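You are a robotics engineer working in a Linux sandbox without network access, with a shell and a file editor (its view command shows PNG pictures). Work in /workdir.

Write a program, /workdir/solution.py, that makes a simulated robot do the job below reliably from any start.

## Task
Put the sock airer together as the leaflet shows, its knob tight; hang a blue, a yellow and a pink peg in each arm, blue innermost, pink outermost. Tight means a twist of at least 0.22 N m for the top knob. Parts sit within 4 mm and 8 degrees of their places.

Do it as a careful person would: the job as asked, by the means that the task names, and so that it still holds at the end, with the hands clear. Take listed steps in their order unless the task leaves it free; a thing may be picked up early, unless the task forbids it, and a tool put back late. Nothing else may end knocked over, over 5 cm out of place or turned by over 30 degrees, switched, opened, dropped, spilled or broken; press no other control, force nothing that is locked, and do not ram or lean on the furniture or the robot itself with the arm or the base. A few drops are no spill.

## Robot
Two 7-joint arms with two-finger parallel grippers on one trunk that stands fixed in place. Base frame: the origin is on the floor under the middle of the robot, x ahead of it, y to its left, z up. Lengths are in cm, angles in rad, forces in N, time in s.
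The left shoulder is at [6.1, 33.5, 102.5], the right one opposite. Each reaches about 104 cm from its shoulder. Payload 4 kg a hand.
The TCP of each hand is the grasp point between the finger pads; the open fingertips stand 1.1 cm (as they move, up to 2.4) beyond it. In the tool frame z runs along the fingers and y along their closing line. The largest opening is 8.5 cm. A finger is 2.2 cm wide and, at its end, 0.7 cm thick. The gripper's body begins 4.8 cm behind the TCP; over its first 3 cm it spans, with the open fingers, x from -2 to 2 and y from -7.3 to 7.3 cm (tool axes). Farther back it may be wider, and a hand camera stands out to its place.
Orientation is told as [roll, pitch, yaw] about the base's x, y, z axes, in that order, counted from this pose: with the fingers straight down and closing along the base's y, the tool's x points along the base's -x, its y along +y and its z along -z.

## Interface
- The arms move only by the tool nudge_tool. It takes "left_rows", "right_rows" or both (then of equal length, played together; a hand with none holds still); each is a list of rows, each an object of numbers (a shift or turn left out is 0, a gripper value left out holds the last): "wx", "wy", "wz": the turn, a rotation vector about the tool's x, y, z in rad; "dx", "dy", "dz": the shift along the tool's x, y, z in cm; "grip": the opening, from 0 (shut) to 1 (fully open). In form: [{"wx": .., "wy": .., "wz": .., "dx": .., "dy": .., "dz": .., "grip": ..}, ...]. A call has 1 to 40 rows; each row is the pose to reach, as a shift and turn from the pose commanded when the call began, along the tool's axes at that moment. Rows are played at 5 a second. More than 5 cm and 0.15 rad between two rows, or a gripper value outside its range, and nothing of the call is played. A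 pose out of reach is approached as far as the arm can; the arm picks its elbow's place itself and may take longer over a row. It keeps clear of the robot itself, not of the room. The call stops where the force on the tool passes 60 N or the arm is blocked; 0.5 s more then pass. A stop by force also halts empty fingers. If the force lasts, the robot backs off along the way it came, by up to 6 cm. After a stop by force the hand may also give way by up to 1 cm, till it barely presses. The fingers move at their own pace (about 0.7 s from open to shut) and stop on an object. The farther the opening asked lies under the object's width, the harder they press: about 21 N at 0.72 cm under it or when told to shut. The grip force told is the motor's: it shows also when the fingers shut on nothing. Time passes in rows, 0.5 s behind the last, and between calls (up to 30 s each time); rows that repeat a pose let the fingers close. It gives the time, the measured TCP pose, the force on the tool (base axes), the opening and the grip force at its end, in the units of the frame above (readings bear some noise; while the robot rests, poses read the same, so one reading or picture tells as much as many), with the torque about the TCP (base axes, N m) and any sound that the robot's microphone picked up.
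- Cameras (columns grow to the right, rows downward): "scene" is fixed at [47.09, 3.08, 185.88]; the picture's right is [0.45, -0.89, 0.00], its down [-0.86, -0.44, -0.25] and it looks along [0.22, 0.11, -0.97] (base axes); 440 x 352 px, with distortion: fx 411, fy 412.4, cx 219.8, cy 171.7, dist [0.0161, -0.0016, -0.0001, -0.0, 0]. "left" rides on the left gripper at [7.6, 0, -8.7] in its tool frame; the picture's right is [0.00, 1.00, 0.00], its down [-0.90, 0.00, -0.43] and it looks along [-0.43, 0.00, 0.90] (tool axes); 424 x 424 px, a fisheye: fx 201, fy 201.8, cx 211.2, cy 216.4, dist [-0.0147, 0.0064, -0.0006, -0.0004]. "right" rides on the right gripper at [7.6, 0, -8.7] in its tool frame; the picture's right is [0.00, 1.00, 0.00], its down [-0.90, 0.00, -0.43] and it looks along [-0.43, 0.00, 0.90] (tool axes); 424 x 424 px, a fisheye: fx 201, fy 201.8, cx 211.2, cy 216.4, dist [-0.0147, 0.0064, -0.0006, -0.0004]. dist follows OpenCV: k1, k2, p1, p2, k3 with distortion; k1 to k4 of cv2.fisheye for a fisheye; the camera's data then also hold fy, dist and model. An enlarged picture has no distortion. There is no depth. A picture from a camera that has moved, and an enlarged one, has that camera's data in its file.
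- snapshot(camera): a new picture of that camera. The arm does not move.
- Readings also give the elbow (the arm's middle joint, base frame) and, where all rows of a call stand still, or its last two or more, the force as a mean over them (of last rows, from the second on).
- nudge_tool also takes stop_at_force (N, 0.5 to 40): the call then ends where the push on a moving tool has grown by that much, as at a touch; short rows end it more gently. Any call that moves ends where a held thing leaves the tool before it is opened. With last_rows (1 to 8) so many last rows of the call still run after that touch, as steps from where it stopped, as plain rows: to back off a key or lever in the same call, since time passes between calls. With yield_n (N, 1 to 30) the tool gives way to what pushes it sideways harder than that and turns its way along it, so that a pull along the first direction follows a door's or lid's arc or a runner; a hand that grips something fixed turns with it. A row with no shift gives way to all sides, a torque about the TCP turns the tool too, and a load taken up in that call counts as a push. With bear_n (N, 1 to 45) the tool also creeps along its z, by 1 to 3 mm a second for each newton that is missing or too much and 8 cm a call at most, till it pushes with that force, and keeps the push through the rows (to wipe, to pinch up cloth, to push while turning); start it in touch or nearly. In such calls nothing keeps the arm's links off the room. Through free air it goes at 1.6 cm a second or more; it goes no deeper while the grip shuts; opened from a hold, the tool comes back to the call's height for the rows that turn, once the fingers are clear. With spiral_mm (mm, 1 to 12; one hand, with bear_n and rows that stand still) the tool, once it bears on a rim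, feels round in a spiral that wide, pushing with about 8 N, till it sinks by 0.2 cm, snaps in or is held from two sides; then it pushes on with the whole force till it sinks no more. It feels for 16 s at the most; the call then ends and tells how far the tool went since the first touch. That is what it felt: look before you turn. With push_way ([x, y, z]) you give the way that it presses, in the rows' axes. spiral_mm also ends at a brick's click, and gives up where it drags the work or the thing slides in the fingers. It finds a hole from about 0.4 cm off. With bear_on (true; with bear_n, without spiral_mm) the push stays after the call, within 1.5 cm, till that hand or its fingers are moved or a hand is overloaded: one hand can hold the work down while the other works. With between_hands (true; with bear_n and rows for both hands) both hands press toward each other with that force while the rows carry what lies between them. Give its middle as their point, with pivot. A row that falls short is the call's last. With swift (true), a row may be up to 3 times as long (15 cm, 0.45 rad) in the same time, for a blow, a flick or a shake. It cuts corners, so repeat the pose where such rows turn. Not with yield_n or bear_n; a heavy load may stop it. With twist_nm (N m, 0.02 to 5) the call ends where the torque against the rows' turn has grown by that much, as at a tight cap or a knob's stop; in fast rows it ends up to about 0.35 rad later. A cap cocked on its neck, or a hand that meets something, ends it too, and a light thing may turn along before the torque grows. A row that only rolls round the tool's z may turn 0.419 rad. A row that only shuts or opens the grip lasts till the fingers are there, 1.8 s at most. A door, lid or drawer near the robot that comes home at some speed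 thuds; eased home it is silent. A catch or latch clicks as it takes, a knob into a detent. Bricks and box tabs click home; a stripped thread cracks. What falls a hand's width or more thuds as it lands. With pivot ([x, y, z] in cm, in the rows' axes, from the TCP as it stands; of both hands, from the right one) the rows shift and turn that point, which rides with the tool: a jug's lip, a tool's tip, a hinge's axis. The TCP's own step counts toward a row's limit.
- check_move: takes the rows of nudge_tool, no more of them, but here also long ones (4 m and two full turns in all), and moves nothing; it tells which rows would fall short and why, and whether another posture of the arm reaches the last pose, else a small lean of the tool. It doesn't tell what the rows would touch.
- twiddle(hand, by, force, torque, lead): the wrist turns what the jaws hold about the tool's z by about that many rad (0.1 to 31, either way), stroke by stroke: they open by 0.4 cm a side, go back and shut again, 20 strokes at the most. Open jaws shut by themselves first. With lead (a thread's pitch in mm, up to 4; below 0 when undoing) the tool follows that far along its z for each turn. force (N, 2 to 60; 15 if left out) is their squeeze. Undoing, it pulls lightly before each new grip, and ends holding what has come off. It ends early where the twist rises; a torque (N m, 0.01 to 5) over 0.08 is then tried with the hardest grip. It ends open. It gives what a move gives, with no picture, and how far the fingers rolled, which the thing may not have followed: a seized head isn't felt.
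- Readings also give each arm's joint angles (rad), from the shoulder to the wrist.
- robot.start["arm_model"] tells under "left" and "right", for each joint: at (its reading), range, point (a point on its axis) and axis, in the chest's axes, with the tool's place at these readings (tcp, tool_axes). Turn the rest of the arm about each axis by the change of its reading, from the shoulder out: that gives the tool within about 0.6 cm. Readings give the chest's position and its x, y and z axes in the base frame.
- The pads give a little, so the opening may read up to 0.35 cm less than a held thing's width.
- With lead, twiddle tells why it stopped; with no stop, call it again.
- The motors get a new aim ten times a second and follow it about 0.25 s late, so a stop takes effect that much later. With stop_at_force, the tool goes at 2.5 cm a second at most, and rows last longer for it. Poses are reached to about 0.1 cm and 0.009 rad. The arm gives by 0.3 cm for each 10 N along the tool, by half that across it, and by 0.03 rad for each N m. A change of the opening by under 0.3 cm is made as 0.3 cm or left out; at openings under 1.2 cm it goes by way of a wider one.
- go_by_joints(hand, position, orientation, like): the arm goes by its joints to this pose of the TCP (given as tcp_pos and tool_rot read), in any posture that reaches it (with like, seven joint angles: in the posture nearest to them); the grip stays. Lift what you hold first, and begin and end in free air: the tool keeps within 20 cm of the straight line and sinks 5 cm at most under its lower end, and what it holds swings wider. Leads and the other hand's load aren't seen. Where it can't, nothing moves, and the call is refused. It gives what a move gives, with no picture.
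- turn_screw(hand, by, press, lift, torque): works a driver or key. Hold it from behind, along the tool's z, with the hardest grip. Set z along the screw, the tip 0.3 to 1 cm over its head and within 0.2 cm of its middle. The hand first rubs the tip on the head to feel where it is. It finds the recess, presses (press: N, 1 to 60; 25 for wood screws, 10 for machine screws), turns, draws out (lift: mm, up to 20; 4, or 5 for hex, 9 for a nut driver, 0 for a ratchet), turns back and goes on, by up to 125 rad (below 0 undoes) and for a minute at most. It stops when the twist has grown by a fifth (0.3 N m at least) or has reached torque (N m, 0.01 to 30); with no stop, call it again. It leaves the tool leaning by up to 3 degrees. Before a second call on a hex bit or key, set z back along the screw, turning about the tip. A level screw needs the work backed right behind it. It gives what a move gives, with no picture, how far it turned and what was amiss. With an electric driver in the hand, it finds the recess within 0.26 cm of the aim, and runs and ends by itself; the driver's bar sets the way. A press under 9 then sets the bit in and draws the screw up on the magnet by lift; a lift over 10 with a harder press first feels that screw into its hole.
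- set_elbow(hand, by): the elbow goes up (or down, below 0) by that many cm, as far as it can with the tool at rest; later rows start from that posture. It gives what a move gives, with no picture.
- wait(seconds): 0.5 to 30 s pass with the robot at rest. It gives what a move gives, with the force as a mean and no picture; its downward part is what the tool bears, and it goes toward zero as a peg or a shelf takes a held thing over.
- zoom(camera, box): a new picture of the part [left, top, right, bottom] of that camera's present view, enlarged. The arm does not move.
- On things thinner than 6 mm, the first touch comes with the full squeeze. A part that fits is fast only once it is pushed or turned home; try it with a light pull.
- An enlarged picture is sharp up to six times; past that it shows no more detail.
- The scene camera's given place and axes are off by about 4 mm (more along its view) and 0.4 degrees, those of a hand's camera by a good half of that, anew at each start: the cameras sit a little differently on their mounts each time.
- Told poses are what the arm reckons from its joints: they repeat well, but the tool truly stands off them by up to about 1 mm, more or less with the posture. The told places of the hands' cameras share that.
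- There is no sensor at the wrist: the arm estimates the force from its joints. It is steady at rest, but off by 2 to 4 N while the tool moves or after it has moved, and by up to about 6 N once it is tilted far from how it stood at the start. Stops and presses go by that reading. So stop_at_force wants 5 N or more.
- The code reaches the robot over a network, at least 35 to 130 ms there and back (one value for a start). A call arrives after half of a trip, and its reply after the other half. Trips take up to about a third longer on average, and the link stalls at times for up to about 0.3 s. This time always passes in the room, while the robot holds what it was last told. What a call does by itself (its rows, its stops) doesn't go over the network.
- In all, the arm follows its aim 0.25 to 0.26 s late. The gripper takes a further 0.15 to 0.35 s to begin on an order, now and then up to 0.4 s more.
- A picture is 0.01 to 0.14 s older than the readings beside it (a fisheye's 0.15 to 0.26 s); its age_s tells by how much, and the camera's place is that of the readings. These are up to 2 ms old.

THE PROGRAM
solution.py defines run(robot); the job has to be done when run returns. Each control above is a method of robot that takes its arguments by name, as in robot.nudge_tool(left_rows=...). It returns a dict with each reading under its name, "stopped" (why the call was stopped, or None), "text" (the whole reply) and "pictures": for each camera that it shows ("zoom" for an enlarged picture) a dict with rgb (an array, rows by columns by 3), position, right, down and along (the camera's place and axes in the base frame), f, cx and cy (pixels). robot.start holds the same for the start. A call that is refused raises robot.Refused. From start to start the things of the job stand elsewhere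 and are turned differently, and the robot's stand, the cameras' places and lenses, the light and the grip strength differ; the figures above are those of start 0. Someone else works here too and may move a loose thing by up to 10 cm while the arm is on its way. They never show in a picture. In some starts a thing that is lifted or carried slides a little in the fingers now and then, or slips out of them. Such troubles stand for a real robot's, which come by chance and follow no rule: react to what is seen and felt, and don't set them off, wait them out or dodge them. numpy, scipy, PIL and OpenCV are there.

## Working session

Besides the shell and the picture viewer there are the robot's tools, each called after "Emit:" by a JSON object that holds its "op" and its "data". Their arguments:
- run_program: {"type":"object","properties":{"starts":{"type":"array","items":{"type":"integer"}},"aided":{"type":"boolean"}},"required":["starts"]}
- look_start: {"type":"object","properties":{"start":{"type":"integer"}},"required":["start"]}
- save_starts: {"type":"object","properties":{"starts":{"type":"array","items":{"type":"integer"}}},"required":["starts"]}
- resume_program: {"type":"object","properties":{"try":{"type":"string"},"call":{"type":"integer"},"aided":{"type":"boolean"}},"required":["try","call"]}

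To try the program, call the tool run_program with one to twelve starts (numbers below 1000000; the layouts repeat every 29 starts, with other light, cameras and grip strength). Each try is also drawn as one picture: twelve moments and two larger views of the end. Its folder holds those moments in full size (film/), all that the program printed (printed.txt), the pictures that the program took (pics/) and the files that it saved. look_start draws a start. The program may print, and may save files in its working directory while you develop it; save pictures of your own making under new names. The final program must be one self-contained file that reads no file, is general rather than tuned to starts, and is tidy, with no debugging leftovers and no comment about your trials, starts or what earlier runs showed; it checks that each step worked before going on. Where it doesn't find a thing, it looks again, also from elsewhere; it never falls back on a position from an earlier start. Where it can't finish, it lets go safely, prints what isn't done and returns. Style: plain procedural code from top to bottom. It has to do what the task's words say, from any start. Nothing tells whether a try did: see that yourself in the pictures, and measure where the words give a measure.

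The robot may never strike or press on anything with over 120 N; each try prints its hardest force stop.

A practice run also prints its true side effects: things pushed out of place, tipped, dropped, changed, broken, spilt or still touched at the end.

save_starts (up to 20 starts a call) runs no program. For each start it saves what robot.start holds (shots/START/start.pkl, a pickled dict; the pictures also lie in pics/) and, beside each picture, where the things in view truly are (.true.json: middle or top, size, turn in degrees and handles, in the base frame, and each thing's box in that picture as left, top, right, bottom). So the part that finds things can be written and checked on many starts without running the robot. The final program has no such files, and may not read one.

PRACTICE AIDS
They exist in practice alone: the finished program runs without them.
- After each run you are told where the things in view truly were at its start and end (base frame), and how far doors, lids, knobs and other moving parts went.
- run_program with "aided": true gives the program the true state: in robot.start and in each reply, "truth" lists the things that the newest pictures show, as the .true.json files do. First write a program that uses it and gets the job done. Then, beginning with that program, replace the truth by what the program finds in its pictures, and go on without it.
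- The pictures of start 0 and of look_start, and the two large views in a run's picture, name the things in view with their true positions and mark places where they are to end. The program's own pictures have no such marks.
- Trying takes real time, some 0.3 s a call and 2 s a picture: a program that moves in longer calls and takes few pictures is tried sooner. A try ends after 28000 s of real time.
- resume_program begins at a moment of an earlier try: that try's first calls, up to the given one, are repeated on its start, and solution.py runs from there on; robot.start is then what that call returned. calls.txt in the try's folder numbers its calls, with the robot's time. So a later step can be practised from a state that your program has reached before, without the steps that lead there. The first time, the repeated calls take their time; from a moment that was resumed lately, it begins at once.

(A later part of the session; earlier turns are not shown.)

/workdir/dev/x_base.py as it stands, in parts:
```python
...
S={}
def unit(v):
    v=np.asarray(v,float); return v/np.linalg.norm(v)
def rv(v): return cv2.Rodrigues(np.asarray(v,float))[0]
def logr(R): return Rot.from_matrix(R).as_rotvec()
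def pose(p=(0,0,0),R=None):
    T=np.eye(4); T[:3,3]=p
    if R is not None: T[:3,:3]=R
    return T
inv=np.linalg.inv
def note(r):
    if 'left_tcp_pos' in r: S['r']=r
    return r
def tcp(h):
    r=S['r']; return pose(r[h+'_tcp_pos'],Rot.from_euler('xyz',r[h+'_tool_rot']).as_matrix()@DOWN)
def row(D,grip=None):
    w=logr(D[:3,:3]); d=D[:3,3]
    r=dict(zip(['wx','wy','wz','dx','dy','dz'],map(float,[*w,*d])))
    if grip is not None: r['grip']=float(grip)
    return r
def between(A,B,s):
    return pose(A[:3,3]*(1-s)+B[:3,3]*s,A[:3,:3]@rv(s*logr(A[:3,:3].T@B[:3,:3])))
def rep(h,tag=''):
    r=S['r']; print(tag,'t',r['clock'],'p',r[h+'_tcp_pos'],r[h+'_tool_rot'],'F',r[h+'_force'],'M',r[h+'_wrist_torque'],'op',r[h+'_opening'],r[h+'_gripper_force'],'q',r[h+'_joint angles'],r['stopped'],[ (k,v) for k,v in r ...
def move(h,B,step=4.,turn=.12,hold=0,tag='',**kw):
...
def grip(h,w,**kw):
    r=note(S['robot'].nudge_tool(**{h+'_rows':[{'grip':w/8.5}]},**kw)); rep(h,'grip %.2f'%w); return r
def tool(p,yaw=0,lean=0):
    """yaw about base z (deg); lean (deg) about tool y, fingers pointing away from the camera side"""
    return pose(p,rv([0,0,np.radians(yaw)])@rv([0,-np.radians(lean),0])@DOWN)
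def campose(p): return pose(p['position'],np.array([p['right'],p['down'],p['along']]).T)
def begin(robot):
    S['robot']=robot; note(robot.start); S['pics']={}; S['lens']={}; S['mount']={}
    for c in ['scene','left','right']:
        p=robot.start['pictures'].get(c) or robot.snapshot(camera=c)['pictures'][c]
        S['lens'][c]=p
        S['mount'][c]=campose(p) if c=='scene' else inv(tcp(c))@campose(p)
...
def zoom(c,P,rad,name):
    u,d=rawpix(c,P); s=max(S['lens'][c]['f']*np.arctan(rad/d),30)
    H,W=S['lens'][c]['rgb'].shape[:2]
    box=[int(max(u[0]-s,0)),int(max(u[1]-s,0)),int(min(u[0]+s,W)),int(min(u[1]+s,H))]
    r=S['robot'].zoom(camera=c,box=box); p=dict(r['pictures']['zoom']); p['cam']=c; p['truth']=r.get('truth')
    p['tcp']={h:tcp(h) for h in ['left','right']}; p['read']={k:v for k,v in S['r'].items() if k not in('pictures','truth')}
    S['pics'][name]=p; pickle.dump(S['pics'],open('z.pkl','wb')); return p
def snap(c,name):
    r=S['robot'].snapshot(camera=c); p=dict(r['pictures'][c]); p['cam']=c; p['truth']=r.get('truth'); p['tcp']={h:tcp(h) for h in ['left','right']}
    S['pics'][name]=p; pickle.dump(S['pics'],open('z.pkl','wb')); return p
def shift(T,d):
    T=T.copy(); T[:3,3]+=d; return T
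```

View /workdir/pics/a.png

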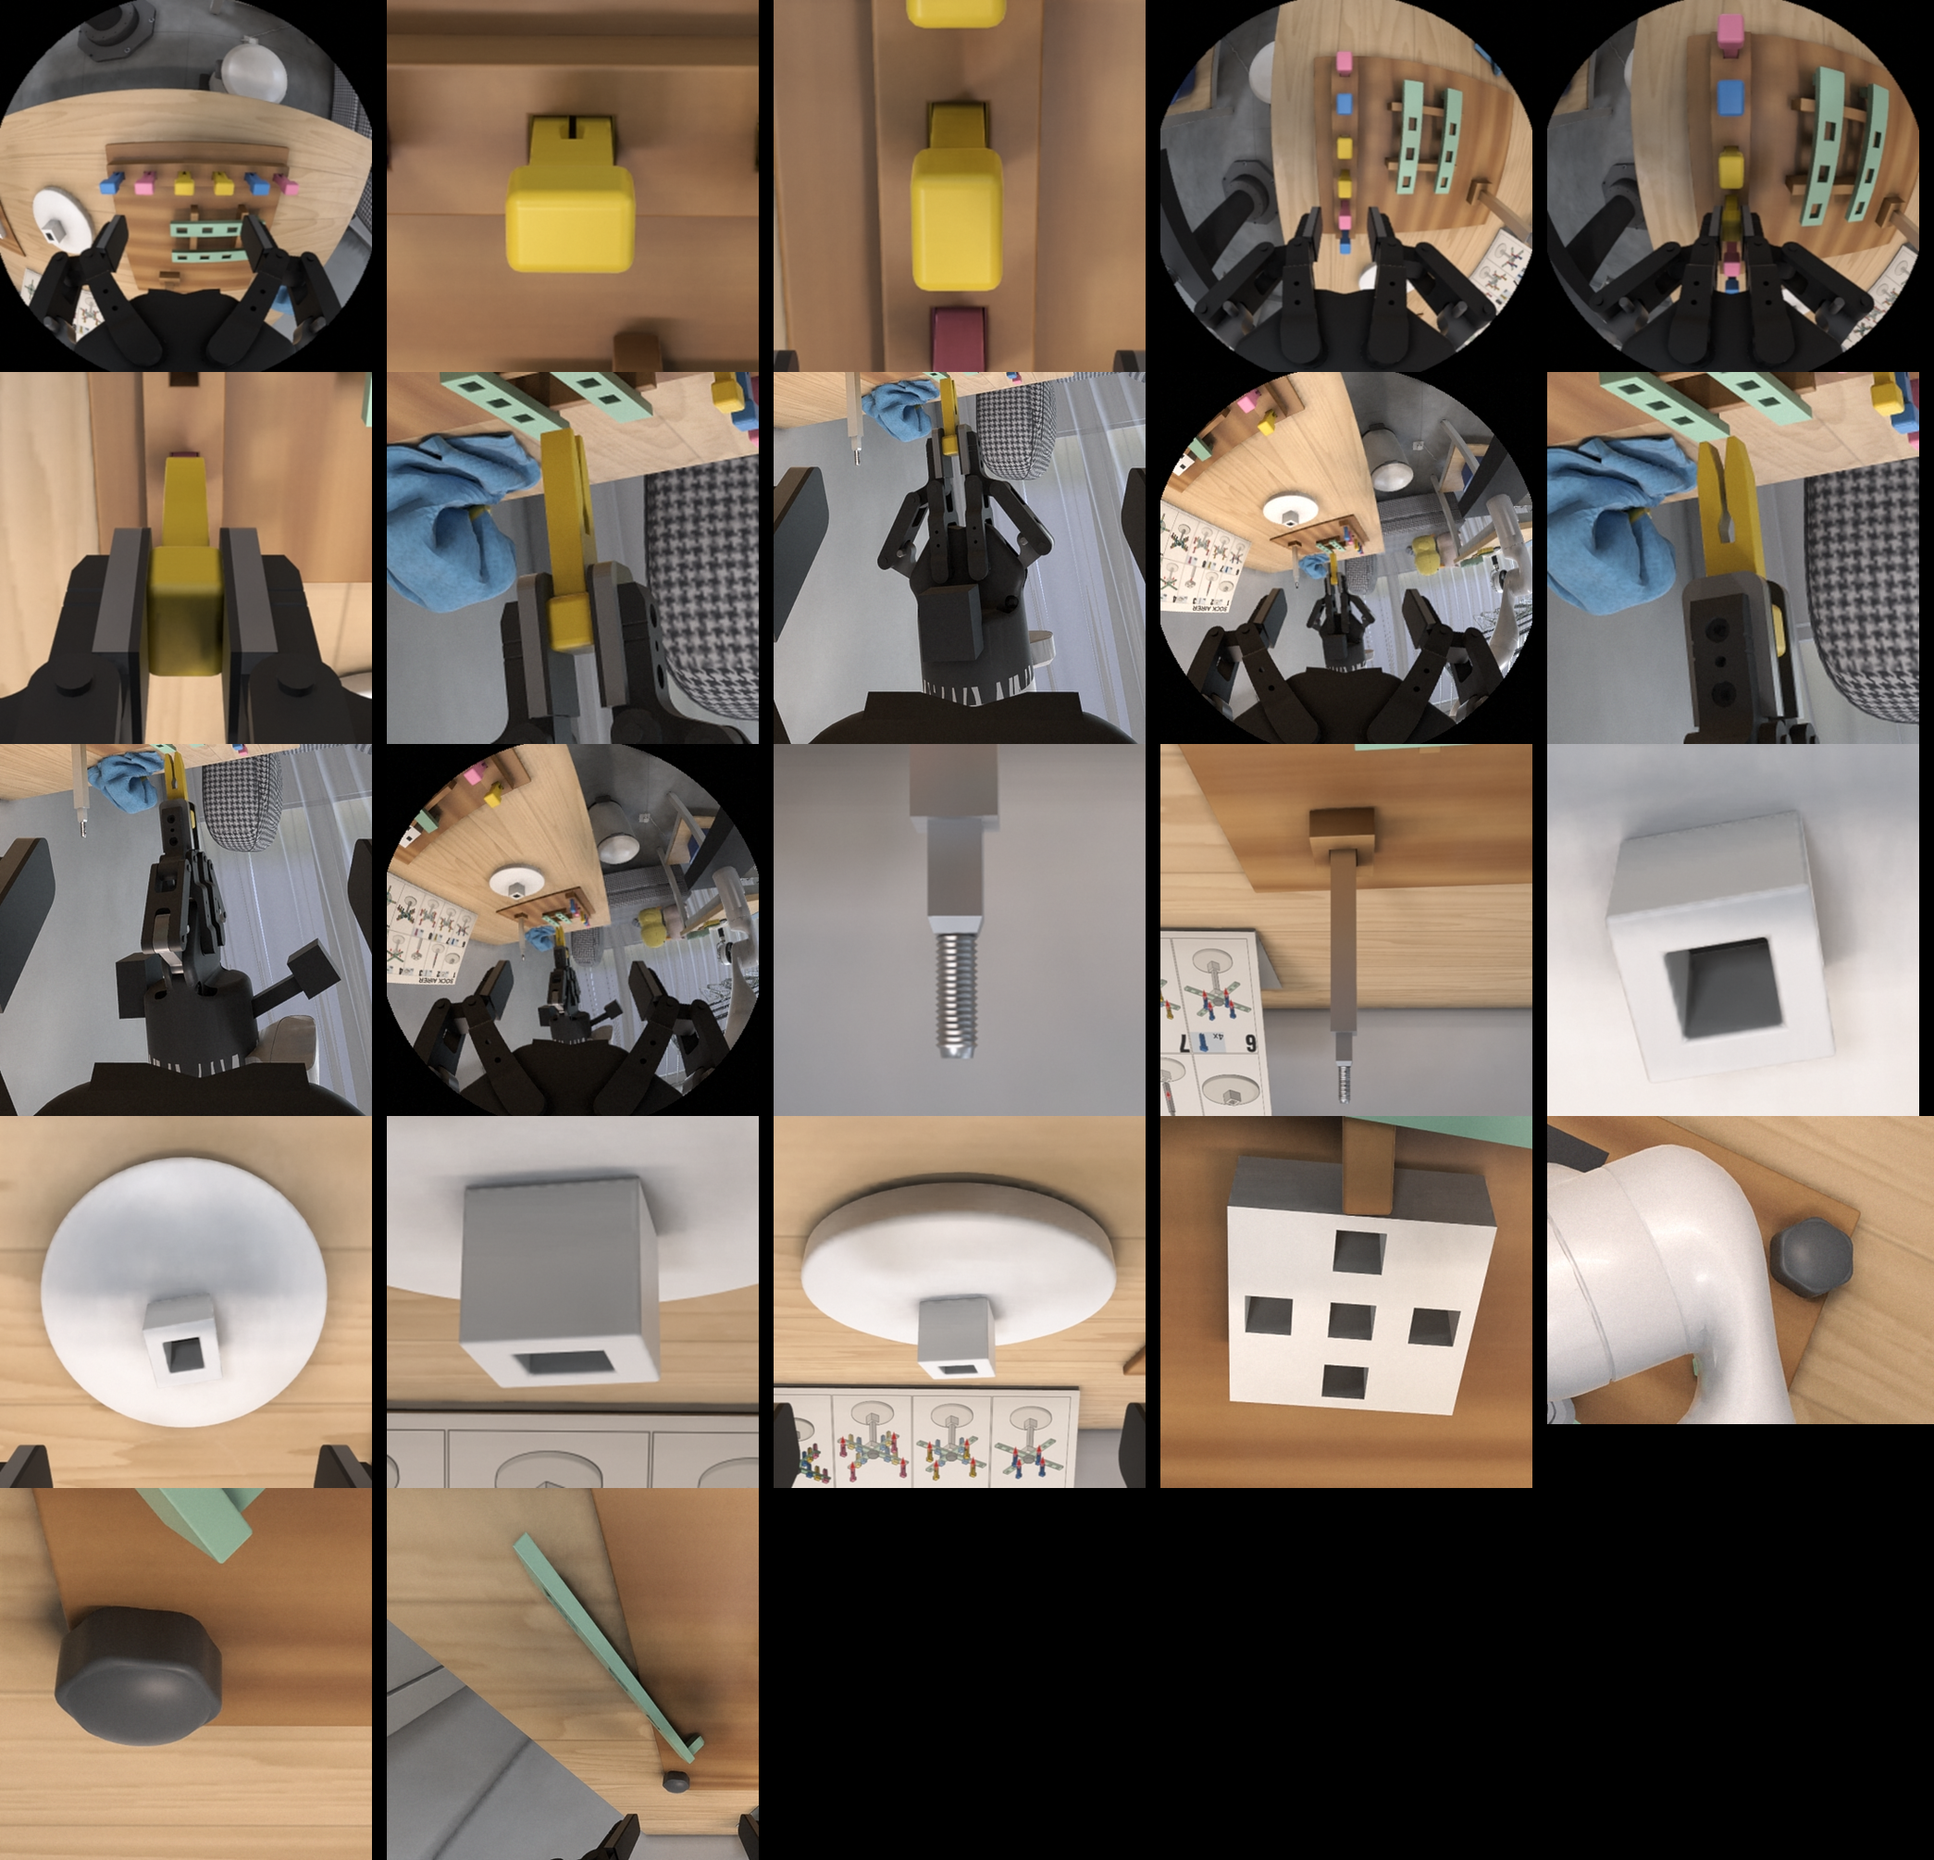

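```bash
cd /workdir; cat > dev/meas.py <<'E'
import numpy as np, cv2, pickle
from scipy.ndimage import map_coordinates, gaussian_filter
np.set_printoptions(precision=3,suppress=True,linewidth=170)
def refine(img,quad,r=6):
    g=gaussian_filter(img.astype(float),(0.7,0.7,0)); quad=np.array(quad,float)
    for rr in (r,3):
        lines=[]
        for i in range(len(quad)):
            a,b=quad[i],quad[(i+1)%len(quad)]; d=(b-a)/np.linalg.norm(b-a); n=np.array([-d[1],d[0]])
            t=np.linspace(.15,.85,30)[:,None]; P=a+(b-a)*t; s=np.arange(-rr,rr+.01,.1)
            Q=P[:,None]+s[None,:,None]*n
            f=lambda Q:np.stack([map_coordinates(g[...,c],[Q[...,1],Q[...,0]],order=3) for c in range(3)],-1)
            e=np.linalg.norm(f(Q+.5*n)-f(Q-.5*n),axis=-1); E=P+s[e.argmax(1)][:,None]*n
            vx,vy,x,y=cv2.fitLine(E.astype(np.float32),cv2.DIST_HUBER,0,.01,.01).ravel()
            lines.append(np.cross([x,y,1],[x+vx,y+vy,1]))
        quad=np.array([(lambda c:c[:2]/c[2])(np.cross(lines[i-1],lines[i])) for i in range(len(quad))])
    return quad
def ray(p,u):
    u=np.atleast_2d(np.array(u,float))
    return ((u[:,0]-p['cx'])/p['f'])[:,None]*p['right']+((u[:,1]-p['cy'])/p['f'])[:,None]*p['down']+p['along']
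def onplane(p,u,o,n=(0,0,1)):
    d=ray(p,u); n=np.array(n,float); return p['position']+d*(((np.array(o)-p['position'])@n)/(d@n))[:,None]
def sides(P): return np.linalg.norm(P-np.roll(P,-1,0),axis=1)
E
python3 - <<'E'
import sys; sys.path.insert(0,'dev')
from meas import *
z=pickle.load(open('runs/004_start0/z.pkl','rb')); k=424/377.
def Q(pts,o): return (np.array(pts,float)-o)*k
p=z['hub']; o=(1176,1131)
top=refine(p['rgb'],Q([(1245,1222),(1517,1244),(1472,1434),(1247,1419)],o)); print(sides(onplane(p,top,[0,0,75.1])),onplane(p,top,[0,0,75.1]).mean(0))
H=cv2.getPerspectiveTransform(top.astype('f4'),np.float32([[-2.8,-2.8],[2.8,-2.8],[2.8,2.8],[-2.8,2.8]]))
for q in ([(1354,1246),(1406,1250),(1401,1292),(1351,1289)],[(1348,1319),(1394,1322),(1391,1358),(1345,1355)],[(1262,1314),(1310,1317),(1308,1353),(1262,1350)],[(1433,1325),(1480,1328),(1472,1364),(1426,1361)],[(1342,1383),(1386,1386),(1383,1417),(1339,1415)]):
    h=cv2.perspectiveTransform(refine(p['rgb'],Q(q,o),4)[None],H)[0]; print('hole',h.mean(0),sides(h))
p=z['socket']; o=(1568,754)
top=refine(p['rgb'],Q([(1688,966),(1794,949),(1807,1038),(1707,1054)],o),4); P=onplane(p,top,[0,0,77.2]); print('socket',sides(P),P.mean(0))
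P=onplane(p,Q([(1630,927),(1837,895),(1860,1068),(1673,1096)],o),[0,0,77.2]); print('boss',sides(P),P.mean(0))
z3=pickle.load(open('runs/003_start0/z.pkl','rb')); p=z3['hand2']; k=1/1.4; o=(1232,1186)
top=refine(p['rgb'],Q([(1325,1530),(1792,1508),(1789,1566),(1330,1588)],o),3); P=onplane(p,top,[0,0,76.1]); print('arm',sides(P),P.mean(0))
p=z3['hub']; o=(1232,593)
top=refine(p['rgb'],Q([(1425,791),(1687,979),(1661,1018),(1398,829)],o),3); P=onplane(p,top,[0,0,76.1]); print('arm',sides(P),P.mean(0))
H=cv2.getPerspectiveTransform(top.astype('f4'),np.float32([[0,-1.1],[13.6,-1.1],[13.6,1.1],[0,1.1]]))
for q in ([(1500,860),(1526,879),(1513,897),(1486,878)],[(1567,909),(1594,928),(1581,946),(1554,927)],[(1635,957),(1662,976),(1649,995),(1622,975)]):
    h=cv2.perspectiveTransform(refine(p['rgb'],Q(q,o),2)[None],H)[0]; print('slot',h.mean(0),sides(h))
from PIL import Image
W=Image.new('RGB',(1696,848))
W.paste(Image.fromarray(z['peg_front']['rgb'][50:262,110:322]).resize((848,848),Image.LANCZOS),(0,0))
W.paste(Image.fromarray(z['peg_side']['rgb'][50:262,110:322]).resize((848,848),Image.LANCZOS),(848,0))
W.resize((1130,565)).save('pics/a.png')
E
```

```text
[5.61  5.629 5.616 5.619] [ 78.107 -11.671  75.1  ]
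hole [ 0.001 -1.896] [1.067 1.063 1.068 1.061]
hole [0.002 0.001] [1.026 1.024 1.027 1.027]
hole [-1.9  0. ] [1.072 1.065 1.064 1.062]
hole [ 1.9   -0.001] [1.065 1.064 1.068 1.065]
hole [0.    1.902] [1.068 1.068 1.06  1.067]
socket [1.642 1.636 1.646 1.642] [72.08  19.062 77.2  ]
boss [3.118 3.118 3.115 3.156] [72.048 19.108 77.2  ]
arm [13.391  2.177 13.39   2.18 ] [67.449 47.679 76.1  ]
arm [13.607  2.203 13.594  2.208] [ 71.455 -14.51   76.1  ]
slot [ 4.976 -0.005] [1.52  0.97  1.467 0.972]
slot [8.481 0.006] [1.517 0.992 1.474 0.989]
slot [11.999  0.004] [1.512 1.    1.494 0.989]
```

View /workdir/pics/a.png

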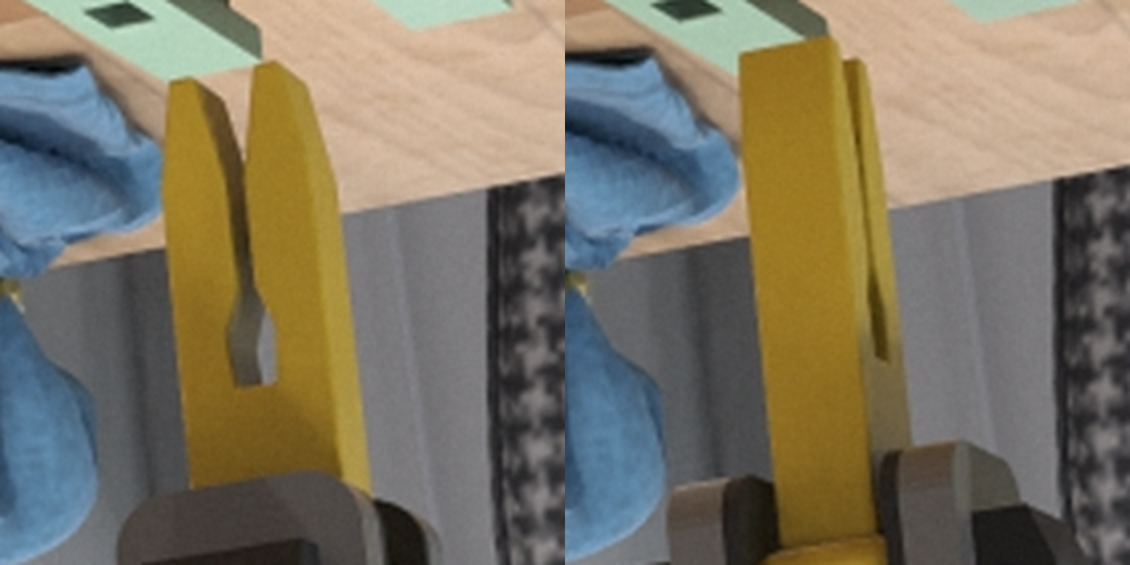

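```bash
cd /workdir; cat > dev/x2.py <<'E'
def run(robot):
    begin(robot)
    L,R='left','right'
    np.set_printoptions(precision=3,suppress=True,linewidth=170)
    C=[tcp(L)]
    def show(tag):
        p=robot.zoom(camera=L,box=[100,100,200,200])['pictures']['zoom']; T2=campose(p)@inv(S['mount'][L]); T=tcp(L)
        print('%-8s'%tag,'t',S['r']['clock'],'e',(T[:3,3]-C[0][:3,3]),'cam e',(T2[:3,3]-C[0][:3,3]),(1000*logr(T2[:3,:3]@C[0][:3,:3].T)).round(1),'F',S['r']['left_force'])
    def go(d,n=1,hold=0,tag='',**kw):
        B=shift(C[0],d); rows=[row(inv(C[0])@between(C[0],B,(k+1)/n)) for k in range(n)]; rows+=rows[-1:]*hold
        note(robot.nudge_tool(left_rows=rows,**kw)); C[0]=B; show(tag or str(d))
    go([15,-5,-8],6,tag='big')
    for k in range(3): note(robot.wait(seconds=.5)); show('wait')
    for k in range(3): go([0,0,0],tag='zero')
    for k in range(5): go([0.03,0,0],tag='x.03')
    for k in range(5): go([0,0.03,0],tag='y.03')
    for k in range(5): go([0,-0.03,0],tag='y-.03')
    for k in range(6): go([0,0,-.3],tag='z-.3')
    for k in range(3): go([0,0,-1],5,tag='z-1 slow')
    for k in range(3): go([0,0,1],1,hold=5,tag='z+1 hold')
    for k in range(3): go([0,0,-1],2,tag='z-1 saf',stop_at_force=6)
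    for k in range(3): go([0,0.1,0],tag='y.1')
    for k in range(3): go([-0.1,0,0],tag='x-.1')
    move(L,tool([71.9,19.2,90],-80))
    move(L,tool([71.9,19.2,77],-80),step=2)
    note(robot.wait(seconds=1)); rep(L)
    grip(L,0)
    move(L,tool([71.9,19.2,78.5],-80),step=.3)
    note(robot.wait(seconds=1)); rep(L)
    move(L,tool([62,17,78.5],-125),step=1,turn=.06)
    note(robot.wait(seconds=1)); rep(L)
    move(L,tool([62,17,76.8],-125),step=.3)
    grip(L,8.5)
    move(L,tool([62,17,95],-125))
E
cat dev/x_base.py dev/x2.py > solution.py
```

```text
(no output)
```

Emit:
{"op": "run_program", "data": {"starts": [0], "aided": true}}

```text
start 0: the program ran to its end; ended at 68 s after 97 calls; force stops 0; side effects: none; picture: runs/005_start0/film.png
truly, at the start (base frame, cm): airer foot middle [71.9, 19.2, 74.6], turned 10.0 degrees; square post middle [83.2, 40.9, 81.8], turned -87.0 degrees; square hub middle [78.1, -11.8, 74.0], turned -5.0 degrees; slotted arm middle [67.6, 47.9, 74.7], turned -87.0 degrees; slotted arm middle [73.1, 48.2, 74.7], turned -87.0 degrees; slotted arm middle [71.1, -14.5, 74.7], turned -100.0 degrees; slotted arm middle [72.6, -30.1, 73.3], turned -148.0 degrees; pink airer peg middle [59.7, 55.2, 75.9], turned -87.0 degrees; blue airer peg middle [59.9, 51.0, 75.9], turned -87.0 degrees; yellow airer peg middle [60.2, 46.8, 75.9], turned -87.0 degrees; yellow airer peg middle [60.4, 42.6, 75.9], turned -87.0 degrees; pink airer peg middle [60.6, 38.4, 75.9], turned -87.0 degrees; blue airer peg middle [60.8, 34.2, 75.9], turned -87.0 degrees; yellow airer peg middle [60.0, -7.4, 75.9], turned -90.0 degrees; pink airer peg middle [60.0, -11.6, 75.9], turned -90.0 degrees; blue airer peg middle [60.0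, -15.8, 75.9], turned -90.0 degrees
truly, at the end (base frame, cm): airer foot middle [62.0, 16.9, 74.6], turned -35.0 degrees; square post middle [83.2, 40.9, 81.8], turned -87.0 degrees; square hub middle [78.1, -11.8, 74.0], turned -5.0 degrees; slotted arm middle [67.6, 47.9, 74.7], turned -87.0 degrees; slotted arm middle [73.1, 48.2, 74.7], turned -87.0 degrees; slotted arm middle [71.1, -14.5, 74.7], turned -100.0 degrees; slotted arm middle [72.6, -30.1, 73.3], turned -148.0 degrees; pink airer peg middle [59.7, 55.2, 75.9], turned -87.0 degrees; blue airer peg middle [59.9, 51.0, 75.9], turned -87.0 degrees; yellow airer peg middle [60.2, 46.8, 75.9], turned -87.0 degrees; yellow airer peg middle [60.4, 42.6, 75.9], turned -87.0 degrees; pink airer peg middle [60.6, 38.4, 75.9], turned -87.0 degrees; blue airer peg middle [60.8, 34.2, 75.9], turned -87.0 degrees; yellow airer peg middle [60.0, -7.4, 75.9], turned -90.0 degrees; pink airer peg middle [60.0, -11.6, 75.9], turned -90.0 degrees; blue airer peg middle [60.0, -15.8, 75.9], turned -90.0 degrees
 e [ 0.04  0.   -0.02] cam e [ 0.04   0.02  -0.031] [-0.1  0.   0.1] F [0.0, -0.2, -0.2]
x-.1     t 42.7 e [ 0.07 -0.05  0.01] cam e [ 0.023 -0.049 -0.018] [ 0.2 -0.3 -0.1] F [0.6, 0.0, 0.1]
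x-.1     t 43.6 e [ 0.01 -0.01 -0.  ] cam e [ 0.008  0.    -0.032] [ 0.2  0.2 -0.2] F [0.7, 0.0, -0.3]
err [ 0.    0.03 -0.01] [-0.003 -0.001  0.   ] real 1.6  t 46.8 p [71.9, 19.23, 89.99] [0.0, -0.003, -1.396] F [-0.2, -0.1, 0.4] M [-0.21, 0.02, 0.23] op 8.52 0.1 q [0.251, 1.026, 0.173, 0.653, -0.152, 1.47, -1.892] None []
err [-0.03  0.01  0.01] [0.002 0.003 0.   ] real 1.0  t 48.7 p [71.87, 19.21, 77.01] [-0.003, 0.003, -1.396] F [0.1, -0.1, 0.0] M [-0.12, 0.04, 0.16] op 8.52 0.0 q [0.253, 1.143, 0.14, 0.819, -0.134, 1.19, -1.89] None []
 t 50.3 p [71.85, 19.22, 77.03] [-0.003, 0.003, -1.395] F [0.5, -0.1, -0.1] M [-0.2, -0.07, 0.12] op 8.52 0.1 q [0.253, 1.143, 0.14, 0.82, -0.134, 1.189, -1.89] None []
grip 0.00 t 52.0 p [71.89, 19.23, 77.03] [-0.002, 0.003, -1.395] F [1.1, -0.1, 0.5] M [-0.13, -0.25, 0.11] op 3.2 20.4 q [0.253, 1.143, 0.14, 0.82, -0.134, 1.189, -1.89] None []
err [-0.34  0.07 -1.46] [0.005 0.013 0.   ] real 1.7  t 53.6 p [71.56, 19.27, 77.04] [-0.012, 0.007, -1.396] F [2.1, -2.2, -12.7] M [0.18, 0.1, -0.12] op 3.2 20.9 q [0.253, 1.141, 0.141, 0.822, -0.134, 1.197, -1.89] None []
 t 55.2 p [71.55, 19.32, 77.04] [-0.012, 0.007, -1.396] F [1.4, -1.9, -12.8] M [0.08, 0.19, 0.06] op 3.2 20.4 q [0.253, 1.141, 0.14, 0.822, -0.134, 1.199, -1.888] None []
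err [ 0.32 -0.15  1.31] [-0.001 -0.008 -0.003] real 3.7  t 59.3 p [62.32, 16.85, 79.81] [0.007, 0.004, -2.185] F [0.9, 0.7, -15.8] M [-0.04, 0.12, 0.01] op 3.2 20.8 q [0.262, 0.892, -0.033, 1.297, 0.035, 0.946, -1.26] None []
 t 60.9 p [62.32, 16.86, 79.83] [0.007, 0.005, -2.184] F [1.1, 0.5, -15.5] M [-0.02, 0.12, 0.06] op 3.2 20.9 q [0.26, 0.89, -0.033, 1.299, 0.035, 0.946, -1.258] None []
err [ 0.08 -0.08  0.27] [ 0.002 -0.001 -0.003] real 2.5  t 63.7 p [62.08, 16.92, 77.07] [0.0, 0.002, -2.185] F [0.8, -0.6, -11.3] M [0.12, 0.1, 0.12] op 3.2 20.5 q [0.264, 0.93, -0.03, 1.312, 0.033, 0.897, -1.257] None []
grip 8.50 t 66.9 p [61.98, 16.98, 76.86] [0.003, -0.002, -2.187] F [1.2, 0.1, 0.9] M [-0.17, 0.19, 0.01] op 8.52 0.0 q [0.258, 0.932, -0.031, 1.321, 0.03, 0.887, -1.251] None []
err [-0.12  0.04 -0.1 ] [-0.004 -0.009  0.004] real 0.9  t 68.4 p [61.88, 17.04, 94.9] [0.009, 0.002, -2.178] F [0.4, -0.3, -1.5] M [-0.12, 0.1, 0.04] op 8.52 0.0 q [0.267, 0.716, -0.017, 1.127, 0.01, 1.292, -1.246] None []
```

```bash
cd /workdir; head -46 runs/005_start0/printed.txt | cut -c1-200
```

```text
big      t 1.8 e [ 0.04 -0.01  0.04] cam e [ 0.042  0.004 -0.014] [ 1.1  2.  -0.7] F [0.5, -0.2, -0.4]
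wait     t 2.9 e [0.01 0.01 0.01] cam e [ 0.017  0.03  -0.053] [ 0.2  0.4 -0.1] F [0.5, 0.2, -0.3]
wait     t 4.0 e [0.01 0.01 0.01] cam e [ 0.017  0.03  -0.053] [ 0.2  0.4 -0.2] F [0.5, 0.3, -0.3]
wait     t 5.2 e [0.01 0.01 0.01] cam e [ 0.017  0.03  -0.053] [ 0.2  0.4 -0.1] F [0.5, 0.2, -0.3]
zero     t 6.0 e [0.01 0.01 0.01] cam e [ 0.017  0.03  -0.053] [ 0.2  0.4 -0.2] F [0.5, 0.2, -0.3]
zero     t 6.8 e [0.01 0.01 0.01] cam e [ 0.017  0.03  -0.053] [ 0.2  0.4 -0.1] F [0.5, 0.2, -0.3]
zero     t 7.6 e [0.01 0.01 0.01] cam e [ 0.017  0.03  -0.053] [ 0.2  0.4 -0.2] F [0.5, 0.2, -0.3]
x.03     t 8.4 e [-0.02  0.01  0.01] cam e [-0.013  0.03  -0.053] [ 0.2  0.4 -0.1] F [0.6, 0.1, -0.3]
x.03     t 9.3 e [-0.05  0.01  0.01] cam e [-0.043  0.03  -0.053] [ 0.2  0.4 -0.2] F [0.6, 0.1, -0.2]
x.03     t 10.1 e [-0.08  0.01  0.01] cam e [-0.073  0.03  -0.053] [ 0.2  0.4 -0.1] F [0.6, 0.3, -0.3]
x.03     t 10.9 e [ 0.05 -0.03 -0.02] cam e [ 0.038 -0.02  -0.042] [ 0.2  0.2 -0.2] F [0.2, 0.5, 0.3]
x.03     t 11.8 e [ 0.01 -0.03 -0.01] cam e [ 0.001 -0.02  -0.029] [ 0.1 -0.1 -0.1] F [0.3, 0.5, 0.3]
y.03     t 12.6 e [ 0.01 -0.06 -0.01] cam e [ 0.001 -0.051 -0.03 ] [ 0.1 -0.1 -0.1] F [0.4, 0.6, 0.3]
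y.03     t 13.4 e [-0.05  0.01 -0.03] cam e [-0.063  0.035 -0.042] [0.2 0.3 0.5] F [-0.1, -0.2, -0.5]
y.03     t 14.2 e [-0.04 -0.04 -0.01] cam e [-0.06  -0.006 -0.02 ] [0.2 0.  0.3] F [-0.1, -0.2, -0.5]
y.03     t 15.1 e [ 0.06 -0.01  0.  ] cam e [ 0.04   0.003 -0.061] [0.3 0.  0.1] F [-1.4, -0.2, -0.1]
y.03     t 15.9 e [ 0.05 -0.05  0.  ] cam e [ 0.031 -0.038 -0.06 ] [ 0.2 -0.1 -0.1] F [-1.4, -0.2, -0.2]
y-.03    t 16.7 e [ 0.05 -0.02  0.  ] cam e [ 0.032 -0.008 -0.059] [ 0.2 -0.2 -0. ] F [-1.4, -0.2, -0.1]
y-.03    t 17.5 e [0.05 0.01 0.  ] cam e [ 0.031  0.02  -0.06 ] [ 0.2 -0.1 -0.1] F [-1.4, -0.2, -0.1]
y-.03    t 18.4 e [-0.04 -0.02 -0.02] cam e [-0.067 -0.01  -0.038] [ 0.2 -0.3 -0.2] F [-0.3, 0.4, -1.0]
y-.03    t 19.2 e [-0.03  0.02 -0.02] cam e [-0.058  0.032 -0.049] [ 0.2 -0.2 -0. ] F [-0.2, 0.4, -1.0]
y-.03    t 20.0 e [-0.   -0.05 -0.02] cam e [ 0.008  0.    -0.033] [ 0.2  0.3 -0.2] F [0.6, -0.1, -0.3]
z-.3     t 20.8 e [ 0.01 -0.03  0.  ] cam e [-0.003 -0.032 -0.042] [-0.3  0.3  0.1] F [0.0, 0.8, -0.3]
z-.3     t 21.6 e [-0.   -0.02  0.  ] cam e [ 0.018 -0.014 -0.013] [-0.2  0.3 -0.3] F [0.7, 0.4, 0.5]
z-.3     t 22.5 e [ 0.02 -0.03  0.03] cam e [ 0.027 -0.019  0.007] [ 0.1  0.4 -0. ] F [0.7, 0.1, -0.9]
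z-.3     t 23.3 e [ 0.05 -0.03  0.01] cam e [ 0.007 -0.01  -0.003] [ 0.2  0.4 -0.2] F [0.1, -0.3, 0.3]
z-.3     t 24.1 e [ 0.03 -0.03 -0.02] cam e [ 0.014 -0.032 -0.025] [ 0.   0.7 -0.4] F [0.5, 0.7, 0.3]
z-.3     t 25.0 e [ 0.01 -0.03 -0.02] cam e [ 0.002 -0.021 -0.048] [ 0.1  0.9 -0.2] F [0.9, -0.3, 0.1]
z-1 slow t 26.6 e [ 0.05 -0.03  0.02] cam e [ 0.02  -0.01   0.007] [ 0.2  0.2 -0.2] F [0.2, 0.7, 0.4]
z-1 slow t 28.4 e [-0.01 -0.02 -0.02] cam e [ 0.01   0.004 -0.071] [-0.2  0.  -0.5] F [0.3, 0.0, -0.1]
z-1 slow t 30.0 e [-0.04  0.   -0.01] cam e [-0.035  0.013 -0.035] [ 0.5  0.6 -0.3] F [0.9, 0.9, 0.5]
z+1 hold t 31.9 e [-0.03 -0.01  0.04] cam e [-0.02  -0.011  0.009] [ 0.1  0.  -0.3] F [0.6, -1.0, -1.1]
z+1 hold t 33.7 e [-0.05 -0.02  0.01] cam e [-0.071 -0.02  -0.031] [ 0.   0.1 -0.1] F [0.8, -0.2, -0.3]
z+1 hold t 35.5 e [ 0.03 -0.02  0.01] cam e [ 0.008 -0.007 -0.012] [0.1 0.2 0.1] F [-0.2, 0.7, 0.9]
z-1 saf  t 36.5 e [ 0.02 -0.01 -0.01] cam e [ 0.004  0.013 -0.025] [0.3 0.7 0. ] F [0.4, -0.4, -0.6]
z-1 saf  t 37.5 e [ 0.01 -0.02  0.01] cam e [ 0.017  0.008 -0.033] [ 0.   0.4 -0.4] F [0.2, -0.6, 0.3]
z-1 saf  t 38.6 e [-0.01 -0.02 -0.01] cam e [ 0.007 -0.012 -0.063] [ 0.   0.4 -0.4] F [0.2, 1.2, 0.9]
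y.1      t 39.4 e [ 0.02  0.03 -0.  ] cam e [ 0.02   0.061 -0.021] [-0.   0.   0.1] F [-0.6, 0.0, -0.1]
y.1      t 40.2 e [-0.02  0.01 -0.05] cam e [-0.012  0.03  -0.052] [ 0.1  0.2 -0.1] F [-0.7, 0.2, -0.2]
y.1      t 41.1 e [-0.02 -0.1  -0.02] cam e [-0.01  -0.082 -0.03 ] [-0.   0.  -0.2] F [-0.6, 0.2, -0.2]
x-.1     t 41.9 e [ 0.04  0.   -0.02] cam e [ 0.04   0.02  -0.031] [-0.1  0.   0.1] F [0.0, -0.2, -0.2]
x-.1     t 42.7 e [ 0.07 -0.05  0.01] cam e [ 0.023 -0.049 -0.018] [ 0.2 -0.3 -0.1] F [0.6, 0.0, 0.1]
x-.1     t 43.6 e [ 0.01 -0.01 -0.  ] cam e [ 0.008  0.    -0.032] [ 0.2  0.2 -0.2] F [0.7, 0.0, -0.3]
err [ 0.    0.03 -0.01] [-0.003 -0.001  0.   ] real 1.6  t 46.8 p [71.9, 19.23, 89.99] [0.0, -0.003, -1.396] F [-0.2, -0.1, 0.4] M [-0.21, 0.02, 0.23] op 8.52 0.1 q [0.251, 1.026, 0.173, 0.653, -0.152
err [-0.03  0.01  0.01] [0.002 0.003 0.   ] real 1.0  t 48.7 p [71.87, 19.21, 77.01] [-0.003, 0.003, -1.396] F [0.1, -0.1, 0.0] M [-0.12, 0.04, 0.16] op 8.52 0.0 q [0.253, 1.143, 0.14, 0.819, -0.134, 
 t 50.3 p [71.85, 19.22, 77.03] [-0.003, 0.003, -1.395] F [0.5, -0.1, -0.1] M [-0.2, -0.07, 0.12] op 8.52 0.1 q [0.253, 1.143, 0.14, 0.82, -0.134, 1.189, -1.89] None []
```

```bash
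cd /workdir; cat > dev/kin_test.py <<'E'
import sys,re,pickle,time; sys.path.insert(0,'dev')
from x_base import *
np.set_printoptions(precision=3,suppress=True,linewidth=170)
s=pickle.load(open('shots/0/start.pkl','rb'))
M={}
for h in ['left','right']:
    m=s['arm_model'][h]; c=np.array(s['chest position'])
    M[h]=dict(at=np.array(m['at']),rng=np.array(m['range']),pt=np.array(m['point'])+c,ax=np.array([unit(a) for a in m['axis']]),T=pose(np.array(m['tcp'])+c,np.array(m['tool_axes']).T))
def fk(h,q):
    m=M[h]; R=np.eye(3); t=np.zeros(3); P=[];A=[]
    for i in range(7):
        P.append(R@m['pt'][i]+t); A.append(R@m['ax'][i])
        R=R@rv(m['ax'][i]*(q[i]-m['at'][i])); t=P[-1]-R@m['pt'][i]
    return pose(t,R)@m['T'],np.array(P),np.array(A)
def ik(h,q,T,its=20):
    q=q.copy()
    for _ in range(its):
        F,P,A=fk(h,q); e=np.r_[(T[:3,3]-F[:3,3])/100,logr(T[:3,:3]@F[:3,:3].T)]
        if abs(e).max()<1e-4: break
        J=np.r_[np.cross(A,F[:3,3]-P).T/100,A.T]
        q=np.clip(q+J.T@np.linalg.solve(J@J.T+1e-4*np.eye(6),e),*M[h]['rng'].T)
    return q
for h in M:
    T,P,A=fk(h,np.zeros(7)); print(h,P.round(1).tolist(),A.round(2).tolist(),T[:3].round(2).tolist())
q={h:np.array(s[h+'_joint angles']) for h in M}
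for l in open('runs/004_start0/printed.txt'):
    if not l.startswith('err'): continue
    qq=np.array(eval(re.search(r'q (\[.*?\])',l)[1])); p=np.array(eval(re.search(r' p (\[.*?\])',l)[1]))
    h='left' if p[1]>10 else 'right'
    A=fk(h,q[h])[0]; B=fk(h,qq)[0]; x=q[h]
    for k in range(30): x=ik(h,x,between(A,B,(k+1)/30))
    print(h,(B[:3,3]-p),qq,x-qq); q[h]=qq
E
python3 dev/kin_test.py
```

```text
left [[6.0, 33.0, 89.6], [6.0, 33.5, 102.5], [6.0, 34.2, 123.5], [6.0, 33.5, 144.6], [6.0, 32.9, 165.4], [6.0, 32.9, 176.0], [6.0, 32.8, 192.8]] [[0.0, 0.0, -1.0], [-0.0, 1.0, 0.0], [0.0, -0.0, 1.0], [-0.0, 1.0, 0.0], [-0.0, -0.0, 1.0], [-0.0, 1.0, 0.0], [-0.0, -0.0, 1.0]] [[-1.0, -0.0, -0.0, 5.99], [0.0, -1.0, -0.0, 32.84], [-0.0, -0.0, 1.0, 206.95]]
right [[6.0, -33.0, 89.6], [6.0, -33.6, 102.5], [6.0, -34.2, 123.5], [6.0, -33.6, 144.6], [6.0, -32.9, 165.4], [6.0, -32.9, 176.0], [6.0, -32.9, 192.7]] [[0.0, 0.0, 1.0], [-0.0, 1.0, 0.0], [-0.0, -0.0, -1.0], [-0.0, 1.0, 0.0], [-0.0, 0.0, -1.0], [0.0, 1.0, 0.0], [-0.0, 0.0, -1.0]] [[-1.0, 0.0, 0.0, 6.0], [-0.0, -1.0, -0.0, -32.88], [0.0, -0.0, 1.0, 206.96]]
left [-0.04   0.073 -0.029] [ 0.082  0.775  0.475  1.391 -0.375  1.066 -2.738] [-0.007 -0.002 -0.013 -0.     0.01  -0.003 -0.007]
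left [-0.072  0.027  0.051] [ 0.089  0.771  0.476  1.395 -0.368  1.065 -2.738] [ 0.     0.     0.001  0.    -0.001  0.     0.   ]
left [-0.026 -0.01   0.058] [ 0.08   0.771  0.473  1.396 -0.377  1.063 -2.737] [ 0.  0.  0.  0. -0.  0.  0.]
left [-0.002  0.042 -0.01 ] [-0.138  0.745  0.072  1.375 -0.056  1.028 -1.403] [ 0.001 -0.     0.001  0.    -0.001  0.     0.001]
left [0.006 0.04  0.003] [-0.14   0.836  0.07   1.445 -0.073  0.86  -1.388] [-0.004  0.    -0.007 -0.     0.007 -0.    -0.005]
left [-0.019  0.021  0.011] [-0.14   0.693  0.072  1.333 -0.056  1.114 -1.403] [ 0.004 -0.     0.007  0.    -0.005  0.     0.004]
left [ 0.007 -0.049 -0.027] [ 0.351  0.695  0.056  1.169 -0.031  1.281 -1.874] [-0.001  0.    -0.001 -0.     0.001 -0.    -0.001]
right [-0.057 -0.016 -0.036] [-0.377  1.751 -2.335  1.777  1.539  1.461  3.056] [-0.133 -0.165  0.259 -0.005 -0.171 -0.279 -0.002]
left [0.011 0.011 0.075] [ 0.737  0.799  0.887  1.189 -0.599  1.408 -3.061] [-0.    -0.    -0.001 -0.     0.001 -0.     0.007]
right [ 0.015 -0.042  0.009] [-0.171  1.134 -1.595  1.103  1.187  1.78   2.164] [ 0.045  0.173 -0.344  0.002  0.3    0.23  -0.068]
left [-0.029 -0.111 -0.04 ] [ 0.091  0.723  0.49   1.351 -0.351  1.15  -1.187] [ 0.008  0.002  0.016  0.001 -0.011  0.003  0.008]
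left [-0.006  0.029  0.022] [ 0.075  0.812  0.457  1.422 -0.391  0.998 -1.148] [ 0.001  0.     0.001  0.    -0.001  0.     0.001]
left [-0.021 -0.005 -0.012] [ 0.077  0.813  0.459  1.424 -0.393  0.997 -1.155] [-0. -0. -0. -0.  0. -0. -0.]
left [-0.094  0.004 -0.004] [ 0.066  0.866  0.438  1.449 -0.417  0.922 -1.138] [ 0.001  0.     0.001  0.    -0.001  0.     0.001]
left [ 0.004 -0.083  0.013] [ 0.094  0.682  0.504  1.25  -0.316  1.292 -1.216] [ 0.001  0.     0.003  0.    -0.002  0.     0.001]
left [-0.019  0.033  0.038] [ 0.155  0.682  0.511  2.021 -2.55   0.705 -0.632] [-0.125 -0.029 -0.183 -0.005 -0.082 -0.058  0.153]
left [0.09  0.036 0.035] [-0.096  0.763 -0.705  1.23  -2.553 -1.169 -0.628] [ 0.011 -0.007  0.026  0.001 -0.021  0.007  0.013]
left [-0.065 -0.058 -0.043] [-0.038  1.011 -0.646  1.044 -2.477 -1.105 -0.574] [ 0.001 -0.001  0.004  0.    -0.004  0.001  0.002]
left [-0.036  0.002  0.014] [ 1.03   0.958  0.972  2.159 -2.529  0.564 -1.288] [ 0.025  0.029  0.048  0.001  0.049  0.028 -0.071]
right [-0.026 -0.028 -0.092] [-0.021  1.36  -1.401  0.862  1.489  1.41   2.306] [-0.001  0.01  -0.025 -0.     0.024  0.013 -0.001]
right [0.035 0.047 0.006] [-0.466  1.337 -1.37   1.452  1.866  1.082  2.016] [ 0.003 -0.015  0.024  0.    -0.015 -0.02  -0.006]
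right [-0.    -0.02   0.032] [-0.291  1.094 -1.55   1.178  1.126  1.726  2.227] [ 0.     0.009 -0.016  0.     0.014  0.011 -0.005]
```

```bash
cd /workdir; cat >> dev/x_base.py <<'E'
def cmd(h):
    return S.setdefault('cmd',{}).setdefault(h,tcp(h))
def resync(h):
    S.setdefault('cmd',{})[h]=tcp(h)
def mv(h,*W,step=4.,turn=.12,hold=0,tag='',**kw):
    A=cmd(h); path=[]
    for B in W:
        n=int(max(np.linalg.norm(B[:3,3]-A[:3,3])/step,np.linalg.norm(logr(A[:3,:3].T@B[:3,:3]))/turn))+1
        path+=[between(A,B,(k+1)/n) for k in range(n)]; A=B
    path+=path[-1:]*hold; t=time.time()
    while path:
        part,path=path[:40],path[40:]
        r=note(S['robot'].nudge_tool(**{h+'_rows':[row(inv(cmd(h))@P) for P in part]},**kw)); S['cmd'][h]=part[-1]
        if r['stopped']: break
    C=tcp(h)
    if r['stopped'] or 'bear_n' in kw: resync(h)
    if tag or r['stopped'] or np.linalg.norm(C[:3,3]-B[:3,3])>.2:
        print('err',(C[:3,3]-B[:3,3]).round(2),logr(C[:3,:3]@B[:3,:3].T).round(3),'real %.1f'%(time.time()-t),end=' '); rep(h,tag)
    return r
def settle(h):
    note(S['robot'].wait(seconds=1.)); print('cmd off',(cmd(h)[:3,3]-tcp(h)[:3,3]).round(2)); resync(h)
def truth(name,cam='scene'):
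    r=S['robot'].snapshot(camera=cam); T=[t for t in r['truth'] if name in t['name']]
    print('TRUE',[(t['name'],t['centre'],t['yaw'],t['tilt']) for t in T]); return T
def tp(t): return pose(t['centre'],rv([0,0,np.radians(t['yaw'])]))
def up(T,z): return shift(T,[0,0,z])
def down_way(h): return [float(x) for x in cmd(h)[:3,:3].T@[0,0,-1]]
E
cat > dev/x3.py <<'E'
def run(robot):
    begin(robot)
    L,R='left','right'
    np.set_printoptions(precision=3,suppress=True,linewidth=170)
    # foot (78.5,14.6) yaw -59
    mv(L,tool([65,30,100],-90),tool([78.5,14.6,85],-149,-15),tool([78.5,14.6,77],-149,-15)); grip(L,0)
    mv(L,tool([78.5,14.6,80],-149,-15),tool([60,10,80],-135,-15),tool([60,10,77],-135,-15),step=1,hold=5,tag='foot down'); grip(L,8.5)
    mv(L,tool([60,10,88],-135,-15)); truth('foot',L); zoom(L,[60,10,77],3,'socket'); zoom(L,[60,10,74],9,'foot')
    # post (83,41.6) yaw -80
    mv(L,tool([60,10,100],-135,-15),tool([83,41.6,96],-170,-20)); grip(L,4); zoom(L,[83,41.6,88],4,'post_pre'); zoom(L,[83,41.6,84],9,'post_pre2')
    mv(L,tool([83,41.6,86.5],-170,-20),step=2); grip(L,0); zoom(L,[83,41.6,80],8,'post_held')
    mv(L,tool([83,41.6,97],-170,-20),step=1.5,tag='post up'); mv(L,tool([60,10,97],-135,-20))
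    mv(R,tool([55,-30,100],-90),tool([60,-9,88],-90,-75)); zoom(R,[60,10,84.5],2.5,'post_bottom'); zoom(R,[60,10,91],11,'post_all')
    mv(L,tool([60,10,92],-135,-20),step=1);zoom(L,[60,10,78],3,'post_over'); zoom(R,[60,10,78],3,'post_over_side'); truth('post',R)
    mv(L,tool([60,10,86.5],-135,-20),step=.3,stop_at_force=6,tag='post in')
    mv(L,cmd(L),hold=2,bear_n=12,spiral_mm=3,push_way=down_way(L),tag='spiral'); truth('post',R)
    grip(L,4); settle(L); mv(L,up(cmd(L),10)); truth('post',R); zoom(R,[60,10,89],3.5,'post_top');zoom(L,[60,10,89],3.5,'post_top2')
    mv(L,tool([55,45,100],-135))
    # hub (80.3,-11.8) yaw -82
    mv(R,tool([60,-20,98],-90,-20),tool([80.3,-11.8,82],-172,-15)); zoom(R,[80.3,-11.8,75],4.5,'hub'); snap(R,'hub_snap')
    mv(R,tool([80.3,-11.8,75.4],-172,-15),step=2); grip(R,0); zoom(R,[80.3,-11.8,75],4.5,'hub_held')
    mv(R,tool([80.3,-11.8,85],-172,-15),tool([70,-5,98],-150,-15),tool([60,10,98],-135,-15),tool([60,10,95.5],-135,-15)); zoom(R,[60,10,93],4.5,'hub_over'); truth('hub',R)
    mv(L,tool([60,45,100],-270),tool([60,30,90],-270,-75)); zoom(L,[60,10,92],5,'hub_over_side')
    mv(R,tool([60,10,88],-135,-15),step=.3,stop_at_force=6,tag='hub in');zoom(R,[60,10,90],4.5,'hub_on')
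    mv(R,cmd(R),hold=2,bear_n=12,spiral_mm=3,push_way=down_way(R),tag='spiral'); truth('hub',R)
    grip(R,8.5); settle(R); mv(R,up(cmd(R),8)); truth('hub',R); zoom(L,[60,10,89],4.5,'hub_on_side'); zoom(R,[60,10,89],4.5,'hub_on2')
    # arm (65,-14.4) yaw -92
    A=pose([65,-14.4,74.7],rv([0,0,np.radians(-92)])); G=tool([-3.9,0,2.3],0)
    grip(R,4); mv(R,tool([65,-10,98],-92),up(A@G,8)); zoom(R,A[:3,3],8,'arm'); mv(R,A@G,step=2); grip(R,0)
    mv(R,up(A@G,8),step=2); zoom(R,(up(A,8)@[-5,0,0,1])[:3],3.5,'arm_held'); zoom(R,up(A,8)[:3,3],7,'arm_held2')
    mv(R,up(A@G,22))
    B=pose([60,10,0],rv([0,0,np.radians(-135)]))@pose([8,0,89.0])
    mv(R,up(B@G,7)); zoom(L,(up(B,7)@[-6,0,0,1])[:3],2.5,'tenon');zoom(L,up(B,7)[:3,3],8,'arm_side'); truth('arm',L)
    mv(R,up(B@G,3)); zoom(R,(B@[-6,0,1,1])[:3],4,'arm_over'); zoom(L,(B@[-6,0,1,1])[:3],4,'arm_over_side')
    mv(R,up(B@G,-1),step=.3,stop_at_force=6,tag='arm in')
    mv(R,cmd(R),hold=2,bear_n=10,spiral_mm=3,tag='spiral'); truth('arm',L); zoom(L,(B@[-5,0,1,1])[:3],4,'arm_in_side')
    grip(R,4); settle(R); mv(R,up(cmd(R),8)); truth('arm',L); zoom(L,B[:3,3],9,'arm_in_side2'); zoom(R,(B@[-5,0,1,1])[:3],6,'arm_in')
E
cat dev/x_base.py dev/x3.py > solution.py
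```

```text
(no output)
```

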